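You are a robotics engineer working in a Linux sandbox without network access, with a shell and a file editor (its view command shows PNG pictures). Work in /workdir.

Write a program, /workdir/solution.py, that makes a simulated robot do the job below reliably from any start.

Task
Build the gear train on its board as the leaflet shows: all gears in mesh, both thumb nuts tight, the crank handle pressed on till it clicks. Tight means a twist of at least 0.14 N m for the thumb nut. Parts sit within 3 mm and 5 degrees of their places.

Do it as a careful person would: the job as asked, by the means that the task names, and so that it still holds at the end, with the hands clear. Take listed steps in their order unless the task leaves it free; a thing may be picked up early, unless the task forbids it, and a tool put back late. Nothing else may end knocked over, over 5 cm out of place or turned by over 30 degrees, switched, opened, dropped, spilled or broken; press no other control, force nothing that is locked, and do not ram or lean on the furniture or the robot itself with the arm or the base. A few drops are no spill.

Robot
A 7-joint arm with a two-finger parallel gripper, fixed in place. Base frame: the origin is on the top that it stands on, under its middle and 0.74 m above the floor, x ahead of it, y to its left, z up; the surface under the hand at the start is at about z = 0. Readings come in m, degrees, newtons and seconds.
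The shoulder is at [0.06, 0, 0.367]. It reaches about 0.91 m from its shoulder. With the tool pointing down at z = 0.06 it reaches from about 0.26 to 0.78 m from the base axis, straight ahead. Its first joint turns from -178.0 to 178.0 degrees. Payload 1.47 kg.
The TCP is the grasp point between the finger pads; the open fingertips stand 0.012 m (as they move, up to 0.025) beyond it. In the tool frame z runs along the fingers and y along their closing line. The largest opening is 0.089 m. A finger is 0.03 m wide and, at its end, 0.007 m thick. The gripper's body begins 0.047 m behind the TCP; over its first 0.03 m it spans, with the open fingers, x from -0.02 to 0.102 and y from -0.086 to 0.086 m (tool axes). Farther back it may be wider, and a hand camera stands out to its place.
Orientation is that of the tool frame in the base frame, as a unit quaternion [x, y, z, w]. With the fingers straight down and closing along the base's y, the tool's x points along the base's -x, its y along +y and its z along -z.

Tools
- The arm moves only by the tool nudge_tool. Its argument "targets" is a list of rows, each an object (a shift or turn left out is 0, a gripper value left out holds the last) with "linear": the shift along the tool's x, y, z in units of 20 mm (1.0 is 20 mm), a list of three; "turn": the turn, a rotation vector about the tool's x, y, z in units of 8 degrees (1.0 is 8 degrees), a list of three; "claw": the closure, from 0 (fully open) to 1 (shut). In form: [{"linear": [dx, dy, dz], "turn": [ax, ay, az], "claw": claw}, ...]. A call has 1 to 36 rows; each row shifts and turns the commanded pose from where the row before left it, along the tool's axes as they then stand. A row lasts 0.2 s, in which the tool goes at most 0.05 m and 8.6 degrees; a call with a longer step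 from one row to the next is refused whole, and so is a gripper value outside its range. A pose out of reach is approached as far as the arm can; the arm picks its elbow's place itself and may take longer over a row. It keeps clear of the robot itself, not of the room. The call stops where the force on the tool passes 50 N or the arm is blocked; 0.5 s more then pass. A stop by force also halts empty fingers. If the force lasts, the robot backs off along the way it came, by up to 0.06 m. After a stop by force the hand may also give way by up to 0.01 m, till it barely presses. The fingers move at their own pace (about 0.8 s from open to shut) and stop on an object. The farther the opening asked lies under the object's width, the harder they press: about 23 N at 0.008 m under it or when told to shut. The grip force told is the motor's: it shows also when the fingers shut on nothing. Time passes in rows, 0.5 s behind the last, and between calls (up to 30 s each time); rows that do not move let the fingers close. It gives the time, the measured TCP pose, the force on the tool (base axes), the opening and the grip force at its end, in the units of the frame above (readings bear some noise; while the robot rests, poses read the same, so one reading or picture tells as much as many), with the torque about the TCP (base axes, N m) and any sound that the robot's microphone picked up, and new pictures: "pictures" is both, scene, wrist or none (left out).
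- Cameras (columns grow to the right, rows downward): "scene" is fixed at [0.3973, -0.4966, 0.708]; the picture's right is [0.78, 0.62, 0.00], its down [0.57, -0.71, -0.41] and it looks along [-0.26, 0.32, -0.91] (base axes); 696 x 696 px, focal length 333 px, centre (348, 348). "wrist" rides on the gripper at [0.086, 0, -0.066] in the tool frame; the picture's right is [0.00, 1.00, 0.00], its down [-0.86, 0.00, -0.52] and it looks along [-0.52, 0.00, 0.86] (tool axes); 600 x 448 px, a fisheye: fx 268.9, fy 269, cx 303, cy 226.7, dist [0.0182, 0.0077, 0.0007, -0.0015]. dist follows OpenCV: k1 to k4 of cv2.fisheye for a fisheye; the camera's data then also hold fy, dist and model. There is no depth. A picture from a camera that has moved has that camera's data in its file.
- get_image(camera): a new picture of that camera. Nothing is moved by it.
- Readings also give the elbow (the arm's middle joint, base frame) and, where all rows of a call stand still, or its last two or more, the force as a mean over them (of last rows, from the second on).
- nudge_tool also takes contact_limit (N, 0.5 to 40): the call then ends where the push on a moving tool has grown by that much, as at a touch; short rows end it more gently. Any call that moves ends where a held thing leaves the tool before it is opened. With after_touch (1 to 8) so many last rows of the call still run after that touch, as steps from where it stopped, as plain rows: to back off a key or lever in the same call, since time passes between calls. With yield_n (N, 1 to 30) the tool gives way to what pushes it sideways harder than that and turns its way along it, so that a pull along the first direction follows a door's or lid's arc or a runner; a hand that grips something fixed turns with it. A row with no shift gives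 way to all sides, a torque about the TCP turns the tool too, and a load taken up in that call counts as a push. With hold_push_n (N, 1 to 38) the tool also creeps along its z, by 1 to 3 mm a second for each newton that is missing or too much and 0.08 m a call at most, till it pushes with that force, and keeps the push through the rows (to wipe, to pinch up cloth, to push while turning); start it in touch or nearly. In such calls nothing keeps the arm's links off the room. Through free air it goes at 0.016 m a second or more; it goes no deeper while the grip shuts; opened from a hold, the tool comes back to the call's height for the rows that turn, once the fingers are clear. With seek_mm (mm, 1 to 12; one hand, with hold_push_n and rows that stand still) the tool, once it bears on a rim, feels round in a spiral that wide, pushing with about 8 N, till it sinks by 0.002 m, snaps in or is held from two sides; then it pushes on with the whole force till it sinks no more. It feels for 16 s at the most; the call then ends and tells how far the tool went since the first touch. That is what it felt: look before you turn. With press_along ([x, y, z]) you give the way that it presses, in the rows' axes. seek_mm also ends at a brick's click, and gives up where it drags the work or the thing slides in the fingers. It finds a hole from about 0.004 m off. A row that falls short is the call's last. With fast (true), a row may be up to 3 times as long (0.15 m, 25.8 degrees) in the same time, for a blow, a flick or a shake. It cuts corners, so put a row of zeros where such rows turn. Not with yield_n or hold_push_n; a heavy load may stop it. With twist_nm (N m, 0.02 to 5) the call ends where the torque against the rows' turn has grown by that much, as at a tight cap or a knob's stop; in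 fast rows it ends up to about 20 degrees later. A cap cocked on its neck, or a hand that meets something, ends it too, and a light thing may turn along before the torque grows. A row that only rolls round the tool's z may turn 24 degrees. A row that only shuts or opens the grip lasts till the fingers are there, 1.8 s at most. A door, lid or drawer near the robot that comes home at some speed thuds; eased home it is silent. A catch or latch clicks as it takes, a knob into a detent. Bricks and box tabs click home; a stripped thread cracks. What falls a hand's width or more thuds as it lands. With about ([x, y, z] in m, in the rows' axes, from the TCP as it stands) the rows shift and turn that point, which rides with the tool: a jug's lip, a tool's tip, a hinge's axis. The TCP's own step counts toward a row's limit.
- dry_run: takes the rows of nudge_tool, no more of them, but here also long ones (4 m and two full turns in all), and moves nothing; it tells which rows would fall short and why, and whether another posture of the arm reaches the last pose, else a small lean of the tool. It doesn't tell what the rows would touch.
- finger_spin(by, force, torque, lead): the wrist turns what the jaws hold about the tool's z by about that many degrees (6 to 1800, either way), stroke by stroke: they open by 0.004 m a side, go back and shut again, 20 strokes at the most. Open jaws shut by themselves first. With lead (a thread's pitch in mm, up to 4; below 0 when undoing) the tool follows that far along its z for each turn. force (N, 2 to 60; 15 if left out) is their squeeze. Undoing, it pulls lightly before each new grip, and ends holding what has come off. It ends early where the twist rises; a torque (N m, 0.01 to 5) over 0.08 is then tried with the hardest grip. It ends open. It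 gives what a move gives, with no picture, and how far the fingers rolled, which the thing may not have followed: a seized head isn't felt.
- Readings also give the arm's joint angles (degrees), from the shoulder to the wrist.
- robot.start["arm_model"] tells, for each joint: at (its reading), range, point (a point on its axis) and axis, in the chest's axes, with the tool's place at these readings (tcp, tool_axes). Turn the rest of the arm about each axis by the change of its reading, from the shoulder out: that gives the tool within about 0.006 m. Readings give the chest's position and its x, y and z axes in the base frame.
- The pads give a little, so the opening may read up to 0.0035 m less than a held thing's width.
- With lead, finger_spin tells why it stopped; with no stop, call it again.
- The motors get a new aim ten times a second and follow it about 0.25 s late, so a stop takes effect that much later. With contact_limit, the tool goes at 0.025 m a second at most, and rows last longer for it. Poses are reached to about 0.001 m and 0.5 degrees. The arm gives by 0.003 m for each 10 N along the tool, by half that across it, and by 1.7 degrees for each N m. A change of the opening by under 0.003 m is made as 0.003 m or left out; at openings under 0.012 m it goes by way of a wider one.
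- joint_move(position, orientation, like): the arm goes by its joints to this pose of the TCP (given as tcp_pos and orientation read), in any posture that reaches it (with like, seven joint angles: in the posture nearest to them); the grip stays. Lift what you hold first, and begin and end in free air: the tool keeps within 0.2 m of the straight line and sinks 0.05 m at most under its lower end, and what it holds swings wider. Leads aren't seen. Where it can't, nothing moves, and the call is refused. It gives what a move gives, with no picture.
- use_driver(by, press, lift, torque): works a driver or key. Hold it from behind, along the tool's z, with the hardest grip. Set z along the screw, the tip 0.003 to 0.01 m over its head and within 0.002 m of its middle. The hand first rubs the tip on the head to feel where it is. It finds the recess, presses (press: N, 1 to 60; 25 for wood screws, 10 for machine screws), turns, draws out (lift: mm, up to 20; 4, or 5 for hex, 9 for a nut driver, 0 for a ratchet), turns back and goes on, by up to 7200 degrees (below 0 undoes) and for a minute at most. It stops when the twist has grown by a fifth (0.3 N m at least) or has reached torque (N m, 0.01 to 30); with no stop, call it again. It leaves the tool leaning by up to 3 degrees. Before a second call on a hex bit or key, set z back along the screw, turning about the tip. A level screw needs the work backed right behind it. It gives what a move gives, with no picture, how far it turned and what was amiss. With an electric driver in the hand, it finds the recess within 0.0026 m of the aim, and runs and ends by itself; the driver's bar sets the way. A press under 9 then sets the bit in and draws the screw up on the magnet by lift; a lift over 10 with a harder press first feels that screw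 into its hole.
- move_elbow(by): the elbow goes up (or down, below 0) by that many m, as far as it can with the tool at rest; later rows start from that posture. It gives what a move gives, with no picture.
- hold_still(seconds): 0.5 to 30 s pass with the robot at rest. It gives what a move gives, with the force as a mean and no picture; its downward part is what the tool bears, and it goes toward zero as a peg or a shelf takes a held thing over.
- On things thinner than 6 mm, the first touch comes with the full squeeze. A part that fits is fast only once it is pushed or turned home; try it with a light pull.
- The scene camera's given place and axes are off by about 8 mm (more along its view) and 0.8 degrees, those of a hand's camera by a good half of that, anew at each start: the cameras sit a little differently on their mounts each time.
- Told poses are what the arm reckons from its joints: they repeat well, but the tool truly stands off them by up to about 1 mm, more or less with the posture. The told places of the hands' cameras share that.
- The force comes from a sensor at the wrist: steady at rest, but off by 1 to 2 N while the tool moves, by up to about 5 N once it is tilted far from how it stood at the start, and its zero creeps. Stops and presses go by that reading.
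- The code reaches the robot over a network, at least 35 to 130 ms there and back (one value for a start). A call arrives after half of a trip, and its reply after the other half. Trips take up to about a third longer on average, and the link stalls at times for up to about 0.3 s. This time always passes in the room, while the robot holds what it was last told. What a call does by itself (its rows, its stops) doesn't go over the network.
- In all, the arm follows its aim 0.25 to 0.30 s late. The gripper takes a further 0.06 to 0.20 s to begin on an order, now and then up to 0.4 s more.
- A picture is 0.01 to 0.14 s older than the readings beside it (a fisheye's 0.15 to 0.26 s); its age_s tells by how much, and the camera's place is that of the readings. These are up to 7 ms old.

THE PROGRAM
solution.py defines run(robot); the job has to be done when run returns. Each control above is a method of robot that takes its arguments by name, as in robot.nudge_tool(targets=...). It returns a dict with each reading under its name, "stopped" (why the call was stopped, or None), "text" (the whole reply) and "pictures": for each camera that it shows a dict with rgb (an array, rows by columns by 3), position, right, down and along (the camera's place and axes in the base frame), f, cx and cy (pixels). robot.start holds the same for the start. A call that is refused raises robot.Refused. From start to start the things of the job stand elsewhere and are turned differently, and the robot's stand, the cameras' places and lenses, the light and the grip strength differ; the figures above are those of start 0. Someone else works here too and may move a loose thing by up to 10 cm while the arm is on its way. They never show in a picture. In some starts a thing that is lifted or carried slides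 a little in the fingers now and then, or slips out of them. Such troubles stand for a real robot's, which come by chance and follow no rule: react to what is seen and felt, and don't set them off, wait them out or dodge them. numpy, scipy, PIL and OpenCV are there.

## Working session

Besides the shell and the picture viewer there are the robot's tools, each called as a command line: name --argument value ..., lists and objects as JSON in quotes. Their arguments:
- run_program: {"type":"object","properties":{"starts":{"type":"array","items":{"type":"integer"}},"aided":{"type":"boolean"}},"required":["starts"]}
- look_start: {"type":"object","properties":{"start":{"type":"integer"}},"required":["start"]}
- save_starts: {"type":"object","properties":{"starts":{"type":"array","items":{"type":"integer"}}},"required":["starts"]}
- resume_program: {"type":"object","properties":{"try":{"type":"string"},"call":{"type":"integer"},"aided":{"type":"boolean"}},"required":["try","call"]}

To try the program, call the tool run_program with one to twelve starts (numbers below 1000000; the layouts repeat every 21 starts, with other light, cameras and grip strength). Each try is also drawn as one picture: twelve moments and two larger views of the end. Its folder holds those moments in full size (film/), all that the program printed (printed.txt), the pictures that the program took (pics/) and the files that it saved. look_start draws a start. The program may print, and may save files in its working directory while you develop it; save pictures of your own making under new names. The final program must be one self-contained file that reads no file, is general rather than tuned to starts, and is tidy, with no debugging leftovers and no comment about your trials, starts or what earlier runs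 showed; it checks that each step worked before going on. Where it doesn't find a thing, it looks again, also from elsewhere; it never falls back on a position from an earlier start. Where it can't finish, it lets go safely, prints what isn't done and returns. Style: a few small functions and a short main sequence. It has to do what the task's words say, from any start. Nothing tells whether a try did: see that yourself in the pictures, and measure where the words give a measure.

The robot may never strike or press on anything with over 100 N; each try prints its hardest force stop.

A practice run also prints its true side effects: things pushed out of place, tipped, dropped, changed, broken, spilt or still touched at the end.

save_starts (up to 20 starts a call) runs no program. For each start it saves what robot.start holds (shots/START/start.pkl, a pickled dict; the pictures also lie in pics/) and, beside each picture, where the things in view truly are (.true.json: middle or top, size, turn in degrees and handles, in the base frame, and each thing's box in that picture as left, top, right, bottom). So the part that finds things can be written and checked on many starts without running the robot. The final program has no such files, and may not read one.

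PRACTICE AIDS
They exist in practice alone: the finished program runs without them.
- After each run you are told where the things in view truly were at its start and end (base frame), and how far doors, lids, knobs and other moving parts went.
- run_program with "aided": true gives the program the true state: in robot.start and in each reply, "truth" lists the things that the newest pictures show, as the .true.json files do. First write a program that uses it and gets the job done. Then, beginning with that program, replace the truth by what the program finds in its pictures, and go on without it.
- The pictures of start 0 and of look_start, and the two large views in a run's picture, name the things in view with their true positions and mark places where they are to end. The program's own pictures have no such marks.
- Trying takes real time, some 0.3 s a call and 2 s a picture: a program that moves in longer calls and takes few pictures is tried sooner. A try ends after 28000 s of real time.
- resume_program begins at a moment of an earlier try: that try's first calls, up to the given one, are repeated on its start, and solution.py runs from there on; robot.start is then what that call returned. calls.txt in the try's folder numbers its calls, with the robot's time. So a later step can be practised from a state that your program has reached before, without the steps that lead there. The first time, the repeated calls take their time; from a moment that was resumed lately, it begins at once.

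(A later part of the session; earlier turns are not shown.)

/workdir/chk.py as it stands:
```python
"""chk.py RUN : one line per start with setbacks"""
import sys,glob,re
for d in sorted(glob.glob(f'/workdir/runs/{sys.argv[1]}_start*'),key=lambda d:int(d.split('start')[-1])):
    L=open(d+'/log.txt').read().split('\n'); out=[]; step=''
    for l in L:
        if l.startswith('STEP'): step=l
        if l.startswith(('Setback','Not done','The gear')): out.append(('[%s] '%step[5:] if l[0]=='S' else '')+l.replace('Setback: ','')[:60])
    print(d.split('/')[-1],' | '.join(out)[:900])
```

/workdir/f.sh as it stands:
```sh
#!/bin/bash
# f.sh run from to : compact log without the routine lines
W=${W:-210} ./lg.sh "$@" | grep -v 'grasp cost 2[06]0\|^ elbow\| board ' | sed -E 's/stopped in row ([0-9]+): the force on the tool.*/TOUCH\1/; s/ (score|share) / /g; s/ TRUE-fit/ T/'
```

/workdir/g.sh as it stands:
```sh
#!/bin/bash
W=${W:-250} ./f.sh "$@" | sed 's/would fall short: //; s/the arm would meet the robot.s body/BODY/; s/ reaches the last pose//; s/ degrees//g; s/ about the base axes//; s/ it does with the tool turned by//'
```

run_program --starts '[109,111,112,113,114,115,116,117,118,119]'

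```text
start 109: the program ran to its end; ended at 1386 s after 759 calls; force stops 0; side effects: none; picture: runs/040_start109/film.png
truly, at the start (base frame, m): drive pinion middle [0.372, -0.066, 0.029], turned -37.0 degrees; double gear middle [0.463, 0.185, 0.011], turned 167.0 degrees; double gear middle [0.215, 0.096, 0.011], turned -50.0 degrees; double gear middle [0.169, 0.222, 0.011], turned -58.0 degrees; output gear middle [0.401, 0.032, 0.012], turned -130.0 degrees; short spacer middle [0.281, -0.398, 0.006], turned -172.0 degrees; short spacer middle [0.194, -0.53, 0.006], turned -98.0 degrees; medium spacer middle [0.403, -0.428, 0.012], turned -76.0 degrees; medium spacer middle [0.198, -0.667, 0.012], turned -79.0 degrees; long spacer middle [0.154, -0.265, 0.017], turned 5.0 degrees; bridge bar middle [0.406, -0.234, 0.005], turned -54.0 degrees; hand crank middle [0.007, -0.277, 0.011], turned -172.0 degrees; output pointer middle [0.222, -0.739, 0.005], turned -71.0 degrees; thumb nut middle [0.348, -0.46, 0.007], turned -26.0 degrees; thumb nut middle [0.413, -0.334, 0.007], turned 130.0 degrees; crank handle middle [0.212, -0.43, 0.009], turned -90.0 degrees
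truly, at the end (base frame, m): drive pinion middle [0.26, -0.094, 0.05], turned -30.0 degrees; double gear middle [0.26, -0.147, 0.032], turned 71.0 degrees; double gear middle [0.26, -0.2, 0.043], turned -172.0 degrees; double gear middle [0.26, -0.253, 0.055], turned -135.0 degrees; output gear middle [0.26, -0.305, 0.067], turned -150.0 degrees; medium spacer middle [0.26, -0.147, 0.055], turned -48.0 degrees; bridge bar middle [0.26, -0.2, 0.071], turned -90.0 degrees; hand crank middle [0.26, -0.082, 0.079], turned 90.0 degrees; output pointer middle [0.26, -0.317, 0.073], turned -90.0 degrees; thumb nut middle [0.26, -0.147, 0.084], turned 37.0 degrees; thumb nut middle [0.26, -0.253, 0.084], turned 158.0 degrees; crank handle middle [0.26, -0.065, 0.09], turned -177.0 degrees; gear train leaflet middle [0.577, -0.213, 0.133], turned -91.0 degrees
built 15 | Setback: the thumb nut is no longer where it was

start 111: the program ran to its end; ended at 1545 s after 870 calls; force stops 0; side effects: none; picture: runs/040_start111/film.png
truly, at the start (base frame, m): drive pinion middle [0.373, 0.119, 0.029], turned -161.0 degrees; double gear middle [0.464, 0.278, 0.011], turned 116.0 degrees; double gear middle [0.17, 0.12, 0.011], turned -37.0 degrees; double gear middle [0.205, 0.289, 0.011], turned -55.0 degrees; output gear middle [0.406, 0.012, 0.012], turned 172.0 degrees; short spacer middle [0.383, -0.462, 0.006], turned 128.0 degrees; short spacer middle [0.39, -0.358, 0.006], turned -112.0 degrees; medium spacer middle [0.166, -0.103, 0.012], turned -110.0 degrees; medium spacer middle [0.139, -0.169, 0.012], turned -147.0 degrees; long spacer middle [0.364, -0.212, 0.017], turned -153.0 degrees; bridge bar middle [0.4, -0.289, 0.005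], turned 24.0 degrees; hand crank middle [0.418, -0.098, 0.011], turned 164.0 degrees; output pointer middle [0.436, -0.182, 0.005], turned -97.0 degrees; thumb nut middle [0.395, -0.532, 0.007], turned -39.0 degrees; thumb nut middle [0.211, -0.444, 0.007], turned 113.0 degrees; crank handle middle [0.285, -0.383, 0.009], turned -68.0 degrees
truly, at the end (base frame, m): drive pinion middle [0.26, -0.045, 0.05], turned 153.0 degrees; double gear middle [0.26, -0.097, 0.032], turned 10.0 degrees; double gear middle [0.26, -0.15, 0.043], turned -53.0 degrees; double gear middle [0.26, -0.203, 0.055], turned 165.0 degrees; output gear middle [0.26, -0.255, 0.067], turned 151.0 degrees; medium spacer middle [0.26, -0.097, 0.055], turned -73.0 degrees; bridge bar middle [0.26, -0.15, 0.071], turned -90.0 degrees; hand crank middle [0.259, -0.032, 0.079], turned 93.0 degrees; output pointer middle [0.26, -0.267, 0.073], turned -90.0 degrees; thumb nut middle [0.26, -0.203, 0.084], turned -23.0 degrees; thumb nut middle [0.26, -0.097, 0.084], turned 160.0 degrees; crank handle middle [0.259, -0.015, 0.09], turned 27.0 degrees; gear train leaflet middle [0.579, -0.15, 0.133], turned -90.0 degrees
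built 15 | Setback: the output gear is not in the fingers | Setback: the handle is not in the fingers

start 112: the program ran to its end; ended at 1509 s after 842 calls; force stops 0; side effects: none; picture: runs/040_start112/film.png
truly, at the start (base frame, m): drive pinion middle [0.379, 0.289, 0.029], turned 168.0 degrees; double gear middle [0.478, 0.708, 0.011], turned -32.0 degrees; double gear middle [0.173, 0.549, 0.011], turned -26.0 degrees; double gear middle [0.187, 0.71, 0.011], turned 37.0 degrees; output gear middle [0.417, 0.553, 0.012], turned -104.0 degrees; short spacer middle [0.26, -0.042, 0.006], turned 127.0 degrees; short spacer middle [0.442, 0.057, 0.006], turned 56.0 degrees; medium spacer middle [0.322, 0.067, 0.012], turned -120.0 degrees; medium spacer middle [0.373, 0.12, 0.012], turned 3.0 degrees; long spacer middle [0.429, -0.166, 0.017], turned -83.0 degrees; bridge bar middle [0.049, 0.273, 0.005], turned 22.0 degrees; hand crank middle [0.413, -0.099, 0.011], turned 109.0 degrees; output pointer middle [0.378, 0.222, 0.005], turned 130.0 degrees; thumb nut middle [0.207, 0.038, 0.007], turned -76.0 degrees; thumb nut middle [0.264, -0.165, 0.007], turned 106.0 degrees; crank handle middle [0.419, 0.154, 0.009], turned 144.0 degrees
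truly, at the end (base frame, m): drive pinion middle [0.26, 0.405, 0.05], turned -149.0 degrees; double gear middle [0.26, 0.353, 0.032], turned 13.0 degrees; double gear middle [0.26, 0.3, 0.043], turned -54.0 degrees; double gear middle [0.26, 0.247, 0.055], turned 47.0 degrees; output gear middle [0.26, 0.195, 0.067], turned -150.0 degrees; bridge bar middle [0.26, 0.3, 0.071], turned 90.0 degrees; hand crank middle [0.26, 0.418, 0.079], turned 91.0 degrees; output pointer middle [0.259, 0.183, 0.073], turned -90.0 degrees; thumb nut middle [0.26, 0.247, 0.084], turned -81.0 degrees; thumb nut middle [0.26, 0.353, 0.084], turned -143.0 degrees; crank handle middle [0.259, 0.435, 0.09], turned -118.0 degrees; gear train leaflet middle [0.579, 0.3, 0.133], turned -90.0 degrees
built 15 | Setback: the pointer does not go onto its shaft

start 113: the program ran to its end; ended at 1332 s after 719 calls; force stops 0; side effects: none; picture: runs/040_start113/film.png
truly, at the start (base frame, m): drive pinion middle [0.354, 0.119, 0.029], turned -178.0 degrees; double gear middle [0.459, 0.275, 0.011], turned 9.0 degrees; double gear middle [0.234, 0.057, 0.011], turned -40.0 degrees; double gear middle [0.167, 0.228, 0.011], turned 103.0 degrees; output gear middle [0.395, 0.016, 0.012], turned -7.0 degrees; short spacer middle [0.216, -0.471, 0.006], turned -119.0 degrees; short spacer middle [0.445, -0.203, 0.006], turned -150.0 degrees; medium spacer middle [0.167, -0.218, 0.012], turned 174.0 degrees; medium spacer middle [0.27, -0.462, 0.012], turned 158.0 degrees; long spacer middle [0.126, -0.274, 0.017], turned -19.0 degrees; bridge bar middle [0.375, -0.235, 0.005], turned -60.0 degrees; hand crank middle [0.465, -0.566, 0.011], turned 86.0 degrees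; output pointer middle [0.131, -0.618, 0.005], turned -131.0 degrees; thumb nut middle [0.428, -0.333, 0.007], turned -91.0 degrees; thumb nut middle [0.271, -0.625, 0.007], turned -67.0 degrees; crank handle middle [0.382, -0.446, 0.009], turned 83.0 degrees
truly, at the end (base frame, m): drive pinion middle [0.26, -0.094, 0.05], turned 151.0 degrees; double gear middle [0.26, -0.147, 0.032], turned -108.0 degrees; double gear middle [0.26, -0.2, 0.043], turned -113.0 degrees; double gear middle [0.26, -0.252, 0.055], turned -15.0 degrees; output gear middle [0.26, -0.305, 0.067], turned -31.0 degrees; medium spacer middle [0.26, -0.147, 0.055], turned 172.0 degrees; bridge bar middle [0.26, -0.2, 0.071], turned -90.0 degrees; hand crank middle [0.26, -0.082, 0.079], turned 90.0 degrees; output pointer middle [0.26, -0.317, 0.073], turned -90.0 degrees; thumb nut middle [0.26, -0.147, 0.084], turned -21.0 degrees; thumb nut middle [0.26, -0.253, 0.084], turned -25.0 degrees; crank handle middle [0.26, -0.065, 0.09], turned 165.0 degrees; gear train leaflet middle [0.579, -0.199, 0.133], turned -89.0 degrees
built 15 |

start 114: the program ran to its end; ended at 1479 s after 770 calls; force stops 0; side effects: none; picture: runs/040_start114/film.png
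truly, at the start (base frame, m): drive pinion middle [0.302, 0.319, 0.029], turned 113.0 degrees; double gear middle [0.489, 0.3, 0.011], turned 29.0 degrees; double gear middle [0.25, 0.159, 0.011], turned -57.0 degrees; double gear middle [0.207, 0.314, 0.011], turned -161.0 degrees; output gear middle [0.415, 0.126, 0.012], turned -86.0 degrees; short spacer middle [0.388, -0.531, 0.006], turned 62.0 degrees; short spacer middle [0.42, -0.367, 0.006], turned 4.0 degrees; medium spacer middle [0.382, -0.161, 0.012], turned 82.0 degrees; medium spacer middle [0.428, -0.409, 0.012], turned 18.0 degrees; long spacer middle [0.308, -0.58, 0.017], turned -24.0 degrees; bridge bar middle [0.399, 0.026, 0.005], turned -22.0 degrees; hand crank middle [0.055, -0.466, 0.011], turned 17.0 degrees; output pointer middle [0.167, -0.361, 0.005], turned -9.0 degrees; thumb nut middle [0.396, -0.286, 0.007], turned 40.0 degrees; thumb nut middle [0.519, -0.54, 0.007], turned -132.0 degrees; crank handle middle [0.319, -0.353, 0.009], turned 146.0 degrees
truly, at the end (base frame, m): drive pinion middle [0.26, 0.005, 0.05], turned 89.0 degrees; double gear middle [0.26, -0.047, 0.032], turned -48.0 degrees; double gear middle [0.26, -0.1, 0.043], turned -173.0 degrees; double gear middle [0.26, -0.152, 0.055], turned 45.0 degrees; output gear middle [0.26, -0.206, 0.067], turned -150.0 degrees; medium spacer middle [0.26, -0.047, 0.055], turned 48.0 degrees; bridge bar middle [0.26, -0.1, 0.071], turned -90.0 degrees; hand crank middle [0.26, 0.018, 0.079], turned 89.0 degrees; output pointer middle [0.26, -0.218, 0.073], turned -90.0 degrees; thumb nut middle [0.26, -0.047, 0.084], turned 37.0 degrees; thumb nut middle [0.26, -0.153, 0.084], turned -81.0 degrees; crank handle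 middle [0.261, 0.035, 0.09], turned 165.0 degrees; gear train leaflet middle [0.579, -0.1, 0.133], turned -90.0 degrees
built 15 |

start 115: the program ran to its end; ended at 1384 s after 722 calls; force stops 0; side effects: none; picture: runs/040_start115/film.png
truly, at the start (base frame, m): drive pinion middle [0.366, -0.171, 0.029], turned -129.0 degrees; double gear middle [0.382, 0.124, 0.011], turned 103.0 degrees; double gear middle [0.19, -0.001, 0.011], turned -34.0 degrees; double gear middle [0.182, 0.205, 0.011], turned -99.0 degrees; output gear middle [0.343, -0.004, 0.012], turned 73.0 degrees; short spacer middle [0.389, -0.267, 0.006], turned 24.0 degrees; short spacer middle [0.329, -0.459, 0.006], turned 11.0 degrees; medium spacer middle [0.318, -0.221, 0.012], turned -178.0 degrees; medium spacer middle [0.106, -0.34, 0.012], turned -64.0 degrees; long spacer middle [0.069, -0.423, 0.017], turned -125.0 degrees; bridge bar middle [0.074, -0.231, 0.005], turned 64.0 degrees; hand crank middle [0.144, -0.6, 0.011], turned -68.0 degrees; output pointer middle [0.31, -0.577, 0.005], turned -129.0 degrees; thumb nut middle [0.314, -0.349, 0.007], turned 131.0 degrees; thumb nut middle [0.354, -0.697, 0.007], turned -8.0 degrees; crank handle middle [0.292, -0.423, 0.009], turned 85.0 degrees
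truly, at the end (base frame, m): drive pinion middle [0.21, -0.145, 0.05], turned -147.0 degrees; double gear middle [0.21, -0.197, 0.032], turned 12.0 degrees; double gear middle [0.21, -0.25, 0.043], turned -113.0 degrees; double gear middle [0.21, -0.303, 0.055], turned 166.0 degrees; output gear middle [0.21, -0.355, 0.067], turned -30.0 degrees; medium spacer middle [0.21, -0.197, 0.055], turned -34.0 degrees; bridge bar middle [0.21, -0.25, 0.071], turned 90.0 degrees; hand crank middle [0.209, -0.132, 0.079], turned 93.0 degrees; output pointer middle [0.21, -0.367, 0.073], turned -90.0 degrees; thumb nut middle [0.21, -0.197, 0.084], turned 99.0 degrees; thumb nut middle [0.21, -0.303, 0.084], turned -22.0 degrees; crank handle middle [0.208, -0.115, 0.09], turned 1.0 degrees; gear train leaflet middle [0.524, -0.275, 0.133], turned -90.0 degrees
built 15 |

start 116: the program ran to its end; ended at 1401 s after 738 calls; force stops 0; side effects: none; picture: runs/040_start116/film.png
truly, at the start (base frame, m): drive pinion middle [0.316, 0.017, 0.029], turned -10.0 degrees; double gear middle [0.392, 0.142, 0.011], turned 96.0 degrees; double gear middle [0.192, 0.114, 0.011], turned 176.0 degrees; double gear middle [0.323, 0.277, 0.011], turned -47.0 degrees; output gear middle [0.405, -0.133, 0.012], turned 141.0 degrees; short spacer middle [0.36, -0.62, 0.006], turned -144.0 degrees; short spacer middle [0.08, -0.277, 0.006], turned 154.0 degrees; medium spacer middle [0.335, -0.246, 0.012], turned 45.0 degrees; medium spacer middle [0.345, -0.417, 0.012], turned 27.0 degrees; long spacer middle [0.417, -0.642, 0.017], turned 142.0 degrees; bridge bar middle [0.423, -0.269, 0.005], turned 68.0 degrees; hand crank middle [0.313, -0.719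, 0.011], turned 126.0 degrees; output pointer middle [0.222, -0.624, 0.005], turned -154.0 degrees; thumb nut middle [0.15, -0.544, 0.007], turned -156.0 degrees; thumb nut middle [0.235, -0.463, 0.007], turned -101.0 degrees; crank handle middle [0.372, -0.469, 0.009], turned -14.0 degrees
truly, at the end (base frame, m): drive pinion middle [0.26, -0.095, 0.05], turned -31.0 degrees; double gear middle [0.26, -0.147, 0.032], turned 13.0 degrees; double gear middle [0.26, -0.2, 0.043], turned 67.0 degrees; double gear middle [0.26, -0.253, 0.055], turned -135.0 degrees; output gear middle [0.26, -0.306, 0.067], turned 150.0 degrees; medium spacer middle [0.26, -0.147, 0.055], turned 73.0 degrees; bridge bar middle [0.26, -0.2, 0.071], turned 90.0 degrees; hand crank middle [0.26, -0.082, 0.079], turned 89.0 degrees; output pointer middle [0.261, -0.317, 0.073], turned -90.0 degrees; thumb nut middle [0.26, -0.253, 0.084], turned -83.0 degrees; thumb nut middle [0.26, -0.147, 0.084], turned -80.0 degrees; crank handle middle [0.26, -0.065, 0.09], turned -92.0 degrees; gear train leaflet middle [0.579, -0.2, 0.133], turned -90.0 degrees
built 15 | Setback: the short spacer is no longer where it was

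start 117: the program ran to its end; ended at 1563 s after 842 calls; force stops 0; side effects: none; picture: runs/040_start117/film.png
truly, at the start (base frame, m): drive pinion middle [0.111, -0.311, 0.029], turned 13.0 degrees; double gear middle [0.391, 0.303, 0.011], turned 151.0 degrees; double gear middle [0.183, 0.062, 0.011], turned -45.0 degrees; double gear middle [0.25, 0.265, 0.011], turned -116.0 degrees; output gear middle [0.404, 0.078, 0.012], turned 102.0 degrees; short spacer middle [0.212, -0.573, 0.006], turned -2.0 degrees; short spacer middle [0.272, -0.453, 0.006], turned 41.0 degrees; medium spacer middle [0.429, -0.673, 0.012], turned -31.0 degrees; medium spacer middle [0.159, -0.303, 0.012], turned -172.0 degrees; long spacer middle [0.558, -0.418, 0.017], turned -120.0 degrees; bridge bar middle [0.393, -0.111, 0.005], turned -10.0 degrees; hand crank middle [0.337, -0.524, 0.011], turned -57.0 degrees; output pointer middle [0.338, -0.716, 0.005], turned 16.0 degrees; thumb nut middle [0.199, -0.466, 0.007], turned 51.0 degrees; thumb nut middle [0.03, -0.507, 0.007], turned 158.0 degrees; crank handle middle [0.52, -0.473, 0.009], turned -99.0 degrees
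truly, at the end (base frame, m): drive pinion middle [0.26, -0.095, 0.05], turned 87.0 degrees; double gear middle [0.26, -0.147, 0.032], turned 72.0 degrees; double gear middle [0.26, -0.2, 0.043], turned -113.0 degrees; double gear middle [0.26, -0.253, 0.055], turned 105.0 degrees; output gear middle [0.26, -0.305, 0.067], turned 30.0 degrees; medium spacer middle [0.26, -0.147, 0.055], turned -128.0 degrees; bridge bar middle [0.26, -0.2, 0.071], turned -90.0 degrees; hand crank middle [0.261, -0.082, 0.079], turned 87.0 degrees; output pointer middle [0.26, -0.317, 0.073], turned -90.0 degrees; thumb nut middle [0.26, -0.147, 0.084], turned 97.0 degrees; thumb nut middle [0.26, -0.253, 0.084], turned -142.0 degrees; crank handle middle [0.261, -0.065, 0.09], turned 8.0 degrees; gear train leaflet middle [0.575, -0.167, 0.133], turned -91.0 degrees
built 15 | Setback: the medium spacer is not in its place | Setback: the medium spacer is no longer where it was

start 118: the program ran to its end; ended at 1412 s after 759 calls; force stops 0; side effects: none; picture: runs/040_start118/film.png
truly, at the start (base frame, m): drive pinion middle [0.434, 0.038, 0.029], turned -174.0 degrees; double gear middle [0.373, 0.193, 0.011], turned -159.0 degrees; double gear middle [0.17, 0.056, 0.011], turned -22.0 degrees; double gear middle [0.172, 0.21, 0.011], turned 128.0 degrees; output gear middle [0.391, -0.167, 0.012], turned 6.0 degrees; short spacer middle [0.425, -0.498, 0.006], turned -157.0 degrees; short spacer middle [0.065, -0.479, 0.006], turned -80.0 degrees; medium spacer middle [0.213, -0.693, 0.012], turned -116.0 degrees; medium spacer middle [0.189, -0.603, 0.012], turned -172.0 degrees; long spacer middle [0.364, -0.246, 0.017], turned -113.0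 degrees; bridge bar middle [0.065, -0.333, 0.005], turned -41.0 degrees; hand crank middle [0.38, -0.697, 0.011], turned -149.0 degrees; output pointer middle [0.304, -0.45, 0.005], turned -95.0 degrees; thumb nut middle [0.24, -0.548, 0.007], turned 106.0 degrees; thumb nut middle [0.41, -0.302, 0.007], turned -107.0 degrees; crank handle middle [0.396, -0.405, 0.009], turned 152.0 degrees
truly, at the end (base frame, m): drive pinion middle [0.26, -0.095, 0.05], turned 151.0 degrees; double gear middle [0.26, -0.147, 0.032], turned 132.0 degrees; double gear middle [0.26, -0.2, 0.043], turned -113.0 degrees; double gear middle [0.26, -0.252, 0.055], turned 46.0 degrees; output gear middle [0.26, -0.305, 0.067], turned 29.0 degrees; medium spacer middle [0.26, -0.147, 0.055], turned -56.0 degrees; bridge bar middle [0.26, -0.2, 0.071], turned -90.0 degrees; hand crank middle [0.26, -0.082, 0.079], turned 91.0 degrees; output pointer middle [0.26, -0.317, 0.073], turned -91.0 degrees; thumb nut middle [0.26, -0.253, 0.084], turned 157.0 degrees; thumb nut middle [0.26, -0.147, 0.084], turned -83.0 degrees; crank handle middle [0.259, -0.065, 0.09], turned -40.0 degrees; gear train leaflet middle [0.575, -0.214, 0.133], turned -92.0 degrees
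built 15 | Setback: the short spacer is no longer where it was

start 119: the program ran to its end; ended at 1450 s after 771 calls; force stops 0; side effects: none; picture: runs/040_start119/film.png
truly, at the start (base frame, m): drive pinion middle [0.42, -0.05, 0.029], turned 40.0 degrees; double gear middle [0.435, 0.291, 0.011], turned -68.0 degrees; double gear middle [0.169, 0.131, 0.011], turned -7.0 degrees; double gear middle [0.218, 0.3, 0.011], turned 17.0 degrees; output gear middle [0.393, 0.101, 0.012], turned 170.0 degrees; short spacer middle [0.127, -0.554, 0.006], turned 150.0 degrees; short spacer middle [0.229, -0.384, 0.006], turned 89.0 degrees; medium spacer middle [0.419, -0.159, 0.012], turned -33.0 degrees; medium spacer middle [0.364, -0.395, 0.012], turned 77.0 degrees; long spacer middle [0.098, -0.46, 0.017], turned 34.0 degrees; bridge bar middle [0.408, -0.267, 0.005], turned 48.0 degrees; hand crank middle [0.08, -0.137, 0.011], turned -178.0 degrees; output pointer middle [0.461, -0.417, 0.005], turned 19.0 degrees; thumb nut middle [0.424, -0.514, 0.007], turned -60.0 degrees; thumb nut middle [0.274, -0.684, 0.007], turned -166.0 degrees; crank handle middle [0.262, -0.43, 0.009], turned -62.0 degrees
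truly, at the end (base frame, m): drive pinion middle [0.26, -0.045, 0.05], turned 29.0 degrees; double gear middle [0.26, -0.097, 0.032], turned -168.0 degrees; double gear middle [0.26, -0.15, 0.043], turned -113.0 degrees; double gear middle [0.26, -0.202, 0.055], turned -74.0 degrees; output gear middle [0.26, -0.255, 0.067], turned 150.0 degrees; medium spacer middle [0.26, -0.097, 0.055], turned 12.0 degrees; bridge bar middle [0.26, -0.15, 0.071], turned -90.0 degrees; hand crank middle [0.26, -0.032, 0.079], turned 89.0 degrees; output pointer middle [0.26, -0.267, 0.073], turned -90.0 degrees; thumb nut middle [0.26, -0.097, 0.084], turned -22.0 degrees; thumb nut middle [0.26, -0.203, 0.084], turned -142.0 degrees; crank handle middle [0.261, -0.015, 0.09], turned -169.0 degrees; gear train leaflet middle [0.579, -0.15, 0.133], turned -90.0 degrees
built 15 | Setback: the medium spacer is no longer where it was
```

```bash
cd /workdir; ./g.sh 040_start112 'STEP pointer 4 0' 'XXX' | cut -c1-200; ./g.sh 040_start117 'STEP medium spacer' 'STEP long' | cut -c1-200 | head -40
```

```text
STEP pointer 4 0 t 1354.7
 inspected output gear 0.70 [0.04 -0.04 -0.21] yaw 48.0  x_081_seat
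 located pointer 0 0.76 0.83 [378.05 221.71 4.78] 129.66193552682117 x_082_near
 grasp cost 8 (0, -83, 25)
 gripped t 1376.8 p [385. 212.5 25.6] F [0.2, -0.2, -0.2] w 24.4 28.1 q [50, 30, -11, 142, 30, 10, 61] 
 in hand [0.63 0.57 0.64 0.57 0.63 0.53 0.64 0.51] [-2.48 0.47 2.54] [-0.09 -2.09 -0.57]  x_083_held
 in hand [0.75 0.69 0.66 0.65 0.67 0.63 0.67 0.62] [-0.13 0.25 0.07] [-0.09 -0.12 0.07]  x_084_held
 lowered to 71.5, left 5.7 t 1392.8 p [261. 196.1 105.5] F [0.2, -0.3, 0.6] w 24.4 27.5 q [60, -3, -16, 169, 3, 12, -37] | TOUCH8
 in hand [0.76 0.67 0.68 0.62 0.69 0.59 0.68 0.6] [-0.43 0.03 -0.05] [0.02 -0.06 0.54]  x_085_held
 lowered to 71.5, left 5.7 t 1402.1 p [260.7 197.3 105.5] F [0.2, -0.5, 0.6] w 24.4 28.2 q [59, -3, -16, 169, 3, 12, -37] | TOUCH9
 felt t 1413.0 p [260. 193. 103.2] F [-0.4, 0.7, 0.6] w 24.4 27.5 q [59, -3, -15, 169, 5, 12, -39] the tool went since the first touch: [-0.0007, -0.004, -0.0019] / stopped in row 3: it sank and bears
 in hand [0.73 0.7 0.65 0.63 0.65 0.65 0.65 0.61] [0.13 -0.08 0.06] [0.06 -0.29 -0.16]  x_086_held
 lowered to 71.5, left 5.5 t 1422.2 p [260.8 196. 105.3] F [0.1, -0.6, 0.7] w 24.4 27.8 q [59, -3, -15, 169, 5, 12, -39] | TOUCH9
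 felt t 1432.1 p [260.1 193.3 103.1] F [0.0, 0.4, 0.6] w 24.4 27.6 q [58, -3, -14, 169, 5, 12, -39] the tool went since the first touch: [-0.0009, -0.0027, -0.0019] / stopped in row 3: it sank and bea
Setback: the pointer does not go onto its shaft
 t 1433.3 p [260.6 193.7 110.8] F [0.3, -0.6, -0.4] w 24.4 27.8 q [57, -5, -14, 169, 2, 14, -37] | 
 lowered to -0.3, left -0.6 t 1441.4 p [107.8 458. 27.4] F [0.1, -0.4, -0.2] w 24.4 27.0 q [84, 34, 0, 130, 1, 13, -7] | 
STEP pointer 4 1 t 1444.0
 inspected output gear 0.72 [0.15 -0.17 -0.49] yaw 58.5  x_087_seat
 located pointer 0 0.83 0.85 [108.61 446.57 4.78] -89.58211187221289 x_088_near
 grasp cost 5 (0, 6, 25)
 gripped t 1463.8 p [107.8 458.7 26.2] F [0.2, -0.3, 0.0] w 24.4 27.8 q [85, 35, -1, 128, 2, 17, -8] 
 in hand [0.61 0.6 0.62 0.58 0.66 0.56 0.63 0.54] [-2.35 0.39 3.21] [0.01 -2.85 -0.46]  x_089_held
 in hand [0.77 0.73 0.67 0.67 0.7 0.67 0.69 0.66] [-0.02 0. 0.05] [-0.15 0.07 0.53]  x_090_held
 lowered to 71.5, left 4.8 t 1477.8 p [260.4 195.8 105.8] F [0.1, -0.3, 0.2] w 24.4 27.9 q [59, -3, -15, 168, 8, 13, -52] | TOUCH10
 in hand [0.79 0.7 0.7 0.68 0.67 0.67 0.65 0.65] [-0.23 0.09 -0.09] [-0.13 -0.2 -0.09]  x_091_held
 lowered to 71.5, left 4.6 t 1487.2 p [261.1 196.2 105.6] F [0.4, -0.2, 0.3] w 24.4 28.0 q [59, -3, -15, 168, 7, 13, -52] | TOUCH10
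 felt t 1496.1 p [259.5 192.7 94.1] F [1.3, 0.9, -0.4] w 24.4 28.0 q [61, 0, -15, 169, 15, 9, -58] the tool went since the first touch: [-0.0015, -0.0031, -0.0115] / stopped in row 3: it sank and bear
 lowered to 71.5, left -6.9 t 1496.1 p [259.5 192.7 94.1] F [1.3, 0.9, -0.4] w 24.4 28.0 q [61, 0, -15, 169, 15, 9, -58] the tool went since the first touch: [-0.0015, -0.0031, -0.0115] / stopped in r
 lowered to 67.5, left -2.9 t 1496.1 p [259.5 192.7 94.1] F [1.3, 0.9, -0.4] w 24.4 28.0 q [61, 0, -15, 169, 15, 9, -58] the tool went since the first touch: [-0.0015, -0.0031, -0.0115] / stopped in r
 inspected pointer 0.88 [0.08 -0.02 0.62] yaw -0.2  x_092_seat
The gear train is built.
STEP medium spacer 3 0 t 165.3
 located medium spacer 0 0.59 0.87 [158.49 -303.73 11.38] 0.0 x_027_near
 grasp cost 1 (0, -3, 20)
 gripped t 181.1 p [159.2 -304. 34.1] F [0.3, 0.1, 0.9] w 19.5 27.9 q [-61, 22, -4, 155, 32, 3, -21] 
 slipped over the shaft t 184.5 p [260.6 -252.6 135.9] F [-0.1, -0.1, 0.0] w 0.0 20.6 q [-30, -4, -22, 159, -4, 24, -4] stopped in row 9: the held thing left the tool; the commanded pose is now the me
 inspected medium spacer 0.16 [-0.01 -0.01 5.05] yaw 120.0  x_028_seat
 inspected medium spacer 0.14 [-0.01 0.01 3.86] yaw 120.0  x_029_seat
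 inspected medium spacer 0.13 [-0. -0. 5.02] yaw 120.0  x_030_seat
Setback: the medium spacer is not in its place
 t 207.1 p [259.6 -242.9 122.8] F [-0.1, 0.0, 0.1] w 88.3 0.1 q [-29, 0, -23, 157, 7, 27, 32] 
STEP medium spacer 3 1 t 207.1
 searched medium spacer 0.70 [185.11 -209.1 8.15] tilt 85 
 level [0.8 0.79 0.79 0.79] free 0.80
 located medium spacer 1 0.60 0.82 [183.67 -210.94 10.] -65.16530328713826 x_034_near
 grasp cost 79 (60, 87, 20)
 grasp cost 83 (30, -64, 20)
 grasp cost 81 (30, -35, 20)
 grasp cost 79 (30, -6, 20)
 grasp cost 80 (30, 23, 20)
 grasp cost 83 (30, 52, 20)
 grasp cost 80 (60, -99, 20)
 grasp cost 96 (30, 143, 20)
 grasp cost 90 (30, -124, 20)
 grasp cost 134 (50, 78, 22.75)
 gripped t 253.8 p [170.8 -215. 30.8] F [-0.5, 0.6, 0.3] w 23.2 27.9 q [29, -44, -137, 157, 32, 22, -157] 
 unwind [27.3 -41.3 -134.6 158.3 32.8 23.8 -156.2] True
 lowered to 9.7, left 1.8 t 269.5 p [116.8 -447.1 32.3] F [-0.1, 0.1, 0.4] w 23.2 28.5 q [-70, 37, 3, 133, -109, 48, 166] | 
 located medium spacer 1 0.69 0.85 [105.69 -459.21 10.] 139.59271653582712 x_035_near
 grasp cost 112 (60, -138, 20)
 gripped t 292.1 p [127.3 -477.8 28.3] F [0.0, 0.5, 0.8] w 0.0 21.7 q [-62, 80, -13, 50, -14, 104, 152] 
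Setback: the medium spacer is no longer where it was
 t 293.1 p [127.7 -476.7 51.5] F [0.1, 0.7, 0.0] w 0.0 22.6 q [-62, 76, -14, 54, -14, 104, 152] | 
STEP medium spacer 3 2 t 293.1
 located medium spacer 0 0.71 0.79 [428.53 -673.17 11.37] 0.0 x_036_near
 grasp cost 16 (15, 1, 20)
 gripped t 312.6 p [428.5 -672.7 37.4] F [0.2, 0.4, 0.4] w 20.0 27.7 q [-65, 80, 9, 42, -11, 44, 2] 
 in hand [0.62 0.57 0.61 0.6 0.56 0.59 0.55 0.6] [-0.03 0.2 -0.01] [-0.01 0.06 -0.05]  x_037_held
 lowered to 81.0, left 0.8 t 326.4 p [259.4 -252.1 119.2] F [2.1, -1.1, 0.2] w 20.0 27.3 q [-76, 1, 38, 166, 58, -2, -53] | 
 lowered to 25.0, left -1.6 t 331.7 p [259.7 -253. 60.8] F [0.3, 0.2, -0.1] w 20.0 28.0 q [-99, 33, 56, 161, 58, -30, -65] | 
 lowered to 21.0, left 0.9 t 332.9 p [259.8 -252.9 59.3] F [0.2, 0.1, -0.1] w 20.0 28.2 q [-99, 34, 56, 161, 58, -31, -64] | 
```

```bash
cd /workdir; grep -h "inspected crank with handle" runs/0{22,23,24,30,31,32,33,35}_*/log.txt | grep -o "tilt [0-9.]*/" | sort | uniq -c; python chk.py 040 | cut -c1-250
```

```text
      3 tilt 0/
      1 tilt 1/
      1 tilt 2/
     19 tilt 4/
040_start109 [thumb nut 1 0 t 629.5] the thumb nut is no longer where it was | The gear train is built.
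040_start111 [output gear 4 0 t 448.6] the output gear is not in the fingers | [handle None 0 t 1142.6] the handle is not in the fingers | The gear train is built.
040_start112 [pointer 4 0 t 1354.7] the pointer does not go onto its shaft | The gear train is built.
040_start113 The gear train is built.
040_start114 The gear train is built.
040_start115 The gear train is built.
040_start116 [short spacer 2 0 t 558.8] the short spacer is no longer where it was | The gear train is built.
040_start117 [medium spacer 3 0 t 165.3] the medium spacer is not in its place | [medium spacer 3 1 t 207.1] the medium spacer is no longer where it was | The gear train is built.
040_start118 [short spacer 2 0 t 139.8] the short spacer is no longer where it was | The gear train is built.
040_start119 [medium spacer 3 0 t 169.2] the medium spacer is no longer where it was | The gear train is built.
```

```bash
cd /workdir; cat src/h_detect.py
```

```text
# ---------------------------------------------------------------- finding the parts

# Colours as log(red / green), log(blue / green) and log brightness, all less those of the table's wood.
TINTS = {"yellow": (0, -1.05, 0.05), "orange": (0.75, -0.33, 0.3), "red": (0.92, 0, 0), "blue": (-0.45, 1.0, -0.1),
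         "teal": (-0.87, 0.23, -0.2), "green": (-1.05, -0.2, -0.13),
         "white": (-0.15, 0.23, 0.18), "grey": (-0.13, 0.23, -0.25), "black": (-0.08, 0.13, -0.75)}
FAMILIES = {("wood",): (0, 0), ("white", "grey", "black"): (-0.13, 0.2), ("yellow",): (0, -0.7),
            ("red", "orange"): (0.6, -0.1), ("blue",): (-0.3, 0.8), ("teal", "green"): (-0.6, 0.03)}


def family_of(colour):
    return [colour in colours for colours in FAMILIES].index(True)


def tint(colours):
    red, green, blue = np.moveaxis(np.log(colours + 8), -1, 0)
    return np.stack([red - green, blue - green, np.maximum(np.maximum(red, green), blue)], -1)


def wood_tint(board, views):
    ring = apply(board, trace(oblong(0, 0, 400, 180), 4, 0)[:, :3])
    return np.median(np.vstack([tint(v.sample(v.project(ring)[None]))[0][v.shows(ring)] for v in views]), axis=0)


class Plan:
    """A picture laid onto the table, with each cell put into a family of colours."""
    CELL, REACH = 1.25, 260

    def __init__(self, scene, view):
        self.eye, self.low = view.pose[:3, 3], view.pose[:2, 3] + 100 * view.pose[:2, 2] - self.REACH
        colours, self.seen, self.points = plan_view(view, np.eye(4), self.low, self.low + 2 * self.REACH, self.CELL)
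        self.tints = tint(colours) - np.float32(scene.wood)
        self.family = np.argmin([norm(self.tints[..., :2] - np.float32(hue), axis=-1) for hue in FAMILIES.values()], 0)
        wood = np.float32(self.seen & (self.family == 0))
        self.tints[..., 2] -= cv2.blur(self.tints[..., 2] * wood, (51, 51)) / (cv2.blur(wood, (51, 51)) + 1e-3)
        self.family[(self.family == 0) & (self.tints[..., 2] < -0.7)] = family_of("black")
        if scene.handle_on:  # the handle counts as a piece of the crank
            yellow = self.family == family_of("yellow")
            self.family[yellow], self.tints[yellow] = family_of("red"), TINTS["red"]
        self.seen &= norm(self.points[..., :2] - self.eye[:2], axis=-1) < 1.4 * self.eye[2]
        self.seen[[0, -1]] = self.seen[:, [0, -1]] = False

    def mask(self, shape, pose, grow=0):
        """The cells that a shape hides."""
        mask = np.zeros(self.seen.shape, np.uint8)
        for outline in shape.shadow(pose, self.eye):
            cv2.fillConvexPoly(mask, np.int32((outline - self.low) / self.CELL * 16), 1, shift=4)
        return cv2.dilate(mask, np.ones((2 * grow + 1,) * 2)) > 0

    def sample(self, image, points):
        """The values of an image of cells at which rows of points are seen."""
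        rays = points - self.eye
        cells = (self.eye[:2] - rays[..., :2] * self.eye[2] / rays[..., 2:].clip(max=-1) - self.low) / self.CELL
        return cv2.remap(np.float32(image), np.float32(cells), None, cv2.INTER_NEAREST)

    def vacant(self, part):
        """Whether bare table is seen in a part's place."""
        shape = part.kind.shape
        points = apply(part.pose, shape.middle + 0.8 * (shape.rims[:, :3] - shape.middle))
        return self.sample(self.seen & (self.family == 0), points[None]).mean() >= 0.6

    def blobs(self, family, known):
        """Outlines of the patches of a family of colours."""
        mask = cv2.morphologyEx(np.uint8(known & (self.family == family)), cv2.MORPH_CLOSE, np.ones((3, 3)))
        outlines = cv2.findContours(mask, cv2.RETR_CCOMP, cv2.CHAIN_APPROX_NONE)[0]
        cv2.fillPoly(mask, [o for o in outlines if 0 < cv2.contourArea(o, True) * self.CELL ** 2 < 450], 1)
        mask = cv2.morphologyEx(mask, cv2.MORPH_OPEN, np.ones((3, 3)))
        outlines = cv2.findContours(mask, cv2.RETR_CCOMP, cv2.CHAIN_APPROX_NONE)[0]
        return [o for o in outlines if -12000 < cv2.contourArea(o, True) * self.CELL ** 2 < -150]

    def match(self, outline, known, part):
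        """Slides a part to where its silhouette best covers a patch, and scores the overlap."""
        corner = outline.mean((0, 1)).round() - 80
        centre = self.low + (corner + 80) * self.CELL
        for _ in range(2):
            outlines = part.kind.shape.shadow(part.pose, self.eye)
            points = np.vstack(outlines)
            off = centre - (points.min(0) + points.max(0)) / 2
            part.frame = shift(*off * (1 - part.middle[2] / self.eye[2])) @ part.frame
        blob, stencil = np.zeros((160, 160), np.float32), np.zeros((132, 132), np.float32)
        cv2.fillPoly(blob, [np.int32(outline - corner)], 1)
        for points in outlines:
            cells = (points + off - self.low) / self.CELL - corner - 14
            cv2.fillConvexPoly(stencil, np.int32(cells * 16), 1, shift=4)
        window = cv2.warpAffine(known, np.c_[np.eye(2), -corner], (160, 160))
        both, shown = (cv2.matchTemplate(image, stencil, cv2.TM_CCORR) for image in (blob * window, window))
        overlap = both / ((blob * window).sum() + (shown + stencil.sum()) / 2 - both + 1)
        y, x = np.unravel_index(overlap.argmax(), overlap.shape)
        part.frame = shift(*np.array([x - 14, y - 14]) * self.CELL * (1 - part.middle[2] / self.eye[2])) @ part.frame
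        part.score = overlap.max()
        return part


def identify(scene, plan, known, outline, colours):
    """The part that best explains a patch."""
    blob = cv2.fillPoly(np.zeros(known.shape, np.uint8), [outline], 1)
    tints = plan.tints[blob > 0]
    seen = np.r_[np.median(tints[:, :2], axis=0), np.percentile(tints[:, 2], 65)]
    spot = plan.points[blob > 0].mean(0)
    rim, ring = (cv2.dilate(blob, np.ones((size, size))) > blob for size in (5, 13))
    if (abs(apply(inv(scene.board), spot)[:2]) < SLAB.max(0)).all():
        spot[2] = BOARD_TOP
    elif (ring * known * (plan.family == 0)).sum() < 0.55 * (ring * known).sum():
        return None
    mixed = 1 - np.isin(plan.family[blob > 0], (0, family_of(colours[0]))).mean()
    flaw, parts = 0.7 * (1 - known[rim].mean()) + 1.5 * max(mixed - 0.22, 0), []
    for kind in KINDS.values():
        if kind.colour not in colours or kind.shape is (CRANK if scene.handle_on else WINDER):
            continue
        miss = norm((seen - TINTS[kind.colour]) * [1, 1, 1 if "grey" in colours else 0.3])
        for lying, rest in enumerate(kind.rests):
            part = Part(kind, shift(*spot), lying)
            if part.plain and 0.35 < blob.sum() / (plan.mask(kind.shape, part.pose).sum() + 1e-9) < 2:
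                for yaw in range(0, rest.period, 15 if rest.period > 60 else 60):
                    parts.append(plan.match(outline, known, Part(kind, shift(*spot) @ turn(z=yaw), lying)))
                    parts[-1].score -= flaw + 0.4 * max(miss - 0.15, 0) + 0.06 * (lying != (kind.name == "handle"))
                    parts[-1].seen = seen  # DEV
    return max(parts, key=lambda part: part.score, default=None)


def detect(scene, plan):
    """The loose parts that a picture shows."""
    known = plan.seen & ~plan.mask(PLATE, np.eye(4), 2)
    if len(scene.leaflets) == 1:
        known &= ~plan.mask(LEAFLET, scene.leaflets[0])
    for part in scene.built:
        known &= ~plan.mask(part.kind.shape, part.pose, 3)
    parts = []
    for family, colours in list(enumerate(FAMILIES))[1:]:
        here = np.float32(known & ~plan.mask(BOARD, scene.board, 2) if "grey" in colours else known)
        parts += [identify(scene, plan, here, outline, colours) for outline in plan.blobs(family, here > 0)]
    return [part for part in parts if part and part.score > 0.5]


def observe(scene, view):
    """Brings the list of loose parts up to date with a picture."""
    plan = Plan(scene, view)
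    scene.bare[scene.cells(plan.points[plan.seen & (plan.family == 0)])] = True
    found = detect(scene, plan)
    for part in found:
        part.score -= norm(part.middle - plan.eye) / 2000 + 0.2 * scene.remote(part)
    parts = found + [part for part in scene.loose if not plan.vacant(part)]
    scene.loose = []
    for part in sorted(parts, key=lambda part: -part.score):
        if all(norm(part.middle - other.middle) > other.kind.shape.width / 2 + 8
               or (part.kind is not other.kind and part.score > max(other.score - 0.1, 0.5)) for other in scene.loose):
            scene.loose.append(part)
    return found


def survey(arm, scene, kind=None):
    """Looks the table over, from where the hand is; with a kind, only till one is seen.  Tells whether one is."""
    grid = scene.heights()
    spots = apply(scene.board, [(x, y, 0) for x in range(-570, 601, 90) for y in range(-300, 331, 90)])
    spots = spots[(grid[scene.cells(spots)] < 60) & (spots[:, 0] > -40) & (norm(spots - SHOULDER, axis=1) < 920)]
    while not any(part.kind is kind and part.score > 0.45 for part in scene.loose):
        if len(spots) == 0:
            return False
        nearest = norm(spots - arm.pose[:3, 3], axis=1).argmin()
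        aim = (spots[nearest] + spots[norm(spots - spots[nearest], axis=1) < 200].mean(0)) / 2
        view, spots = view_of(arm, scene, aim, 270), np.delete(spots, nearest, 0)
        if view:
            keep(view, 's')  # DEV
            observe(scene, view)
            around = spots[:, None] + np.insert(disc(55)[::6], 2, 0, axis=1)
            spots = spots[~(view.shows(around).all(1) & (norm(spots - view.pose[:3, 3], axis=1) < 330))]
    return True


def find_leaflet(scene):
    """Fits the leaflet's footprint to the place behind the board where no bare table was seen."""
    x, y = np.meshgrid(np.arange(-224, 225, 2.0), np.arange(-14, 160, 2.0))
    outside = np.float32(np.maximum(abs(x) - 210, -y) > 0)
    inside = np.float32(np.maximum(abs(x) - 210, -y) > -14) - outside
    x, y = np.meshgrid(np.arange(-334, 335, 2.0), np.arange(-114, 200, 2.0))
    results = []
    for frame in (scene.board @ shift(0, 222) @ turn(z=yaw) for yaw in range(-20, 21)):
        bare = np.float32(scene.bare[scene.cells(apply(frame, np.c_[x.ravel(), y.ravel(), 0 * x.ravel()]))])
        score = cv2.matchTemplate(bare.reshape(x.shape), outside / outside.sum() - inside / inside.sum(), cv2.TM_CCORR)
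        _, most, _, (column, row) = cv2.minMaxLoc(score)
        results.append((most, frame @ shift(2 * column - 110, 2 * row - 100)))
    score, pose = best(results)
    print('leaflet', score, (inv(scene.board) @ pose)[:2, 3], heading(inv(scene.board) @ pose))  # DEV
    if score > 0.4:
        scene.leaflets = [pose]


def look_over(arm):
    """Finds the board, the loose parts and the leaflet."""
    board, views = find_board(arm)
    scene = Scene(board, wood_tint(board, views))
    for view in views:
        observe(scene, view)
    survey(arm, scene)
    find_leaflet(scene)
    return scene


# ---------------------------------------------------------------- measuring

def refine(views, shape, base, tail, spread, reaches=(6, 4, 3, 2, 1.5), give=0.25):
    """Moves base so that the shape at base @ tail fits the pictures; gives the share that fits and the new base.

    Blur and chamfers change how large a thing looks, so the fit may swell the shape by about give."""
    def model(x):
        swell = shift(*shape.middle) @ np.diag([1 + (x[6] - 0.08) / shape.radius] * 3 + [1]) @ shift(*-shape.middle)
        return [(view, view.pose, base @ motion(x) @ tail @ swell, shape.edges) for view in views]

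    x, share = fit(model, [*spread, give], reaches)
    return share, base @ motion(x)


def best(results):
    return max(results, key=lambda result: result[0])


def measure(view, part, slack, rise, turned=60):
    """Fits a resting part to a picture; it may be off by slack sideways, by rise in height, and turned."""
    def merit(result):
        if not shape.crown:
            return result[0]
        return result[0] + refine([view], shape.crown, result[1], tail, [0.2, 0.2, 0.1, 0, 0, 0], [1.5, 1.5])[0] / 2

    shape, tail, period = part.kind.shape, part.rest.pose, part.rest.period
    share, frame = refine([view], shape, part.frame, tail, [slack, slack, rise, 0, 0, 8 * (period > 60)])
    spread = [slack / 6, slack / 6, rise / 4, 0, 0, 3 * (period > 15)]
    if period == 60:
        frame = max((refine([view], shape, frame @ turn(z=yaw), tail, spread, [2, 1.5])
                     for yaw in range(1 - turned // 2, turned // 2, 4)), key=merit)[1]
    share, part.frame = refine([view], shape, frame, tail, spread, [2, 1.5])
    return share


def level_fits(views, kind, pose, floors, slack):
    """Fits a part in each way that it could rest flat on one of the floors, within slack of a pose's height."""
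    middle = apply(pose, kind.shape.middle)
    ray = middle - np.mean([view.pose[:3, 3] for view in views], 0)
    for floor, (lying, rest) in itertools.product(floors, enumerate(kind.rests)):
        for yaw in range(0, rest.period, 30 if rest.period > 60 else 60):
            part = Part(kind, shift(z=floor) @ turn(z=heading(pose) + yaw), lying, 0.6)
            rise = part.middle[2] - middle[2]
            part.frame = shift(*(middle + ray * rise / ray[2] - part.middle)) @ part.frame
            if abs(rise) < slack and part.capsized == (tilt(pose) > 120):
                yield np.mean([measure(view, part, 2, 0) for view in views]), part


def board_in(view, scene):
    """The small move that takes the board to where this picture shows it."""
    x, share = fit(lambda x: [(view, view.pose, scene.board @ motion(x), board_edges)],
                   [1, 1, 0.5, 0, 0, 0.2], [4, 3, 2, 1.5])
    print('    board', round(share, 2), x[:3])  # DEV
    return scene.board @ motion(x) @ inv(scene.board) if share > 0.25 else np.eye(4)


def hole_shows(view, handle, height):
    """Whether the handle's end at that height has a dark middle."""
    rings = [np.insert(disc(radius), 2, height, axis=1) for radius in (0.5, 1.5, 2.5, 5.5)]
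    light = view.sample(view.project(apply(handle.pose, rings)))[..., :2].mean(-1)
    middle, rim = light[:3].min(), np.percentile(light[3], 30)
    print('    hole', height, middle / rim)  # DEV
    return middle < 0.8 * rim


def orient(arm, scene, handle):
    """Turns the frame of a lying handle so that its foot has the hole; tells whether a standing one is upside down."""
    if not handle.lying:
        view = arm.look()
        return measure(view, handle, 1, 0.5) > 0.3 and hole_shows(view, handle, HANDLE.top)
    for _ in range(2):
        view = view_of(arm, scene, handle.middle, 170, heading(handle.frame), 25)
        if view and measure(view, handle, 1, 0.5) > 0.3 and apply(inv(handle.frame), view.pose[:3, 3])[0] > 70:
            keep(view, 'hole', handle)  # DEV
            handle.frame = handle.frame @ turn(z=0 if hole_shows(view, handle, 0) else 180)
            return False
        handle.frame = handle.frame @ turn(z=180)
    raise Trouble("the ends of the handle cannot be seen")


def locate(arm, scene, kind):
    """Finds a loose part of a kind and measures it from close by."""
    lost, hopeful = None, True
    for attempt in range(6):
        hopeful = hopeful and survey(arm, scene, kind)
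        guess = max((part for part in scene.loose if part.kind is kind), default=None,
                    key=lambda part: min(part.score, 0.5) - polar(part.frame)[0] / 1e4)
        if guess is None:
            break
        side = polar(guess.frame)[1] + 110 * wrap(attempt, 3) if attempt else None
        view = view_of(arm, scene, guess.middle, 170, side)
        for part in observe(scene, view) if view else ():
            if part.kind is kind and norm(part.middle - guess.middle) < 30:
                floor, share = part.frame[2, 3], measure(view, part, 3, 0.2)
                if share < 0.55:
                    share, other = best([(share, part), *level_fits([view], kind, part.pose, [floor], 20)])
                    scene.loose, part = [other if each is part else each for each in scene.loose], other
                print('  located', kind.name, part.lying, 'score %.2f share %.2f' % (part.score, share), part.middle, heading(part.frame))  # DEV
                keep(view, 'near', part)  # DEV
                if share > (0.63 if scene.remote(part) else 0.35):
                    return part
        for part in scene.loose:
            if part.kind is kind and norm(part.middle - guess.middle) < 30:
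                part.score, lost = part.score - 0.15, lost if scene.remote(part) else part
        scene.loose = [part for part in scene.loose if part.score > 0.25]
    scene.fallen = lost or Part(kind, scene.shaft(np.random.randint(5)))  # to be searched for in every attitude
    raise Trouble(f"no {kind.name} was found")
```

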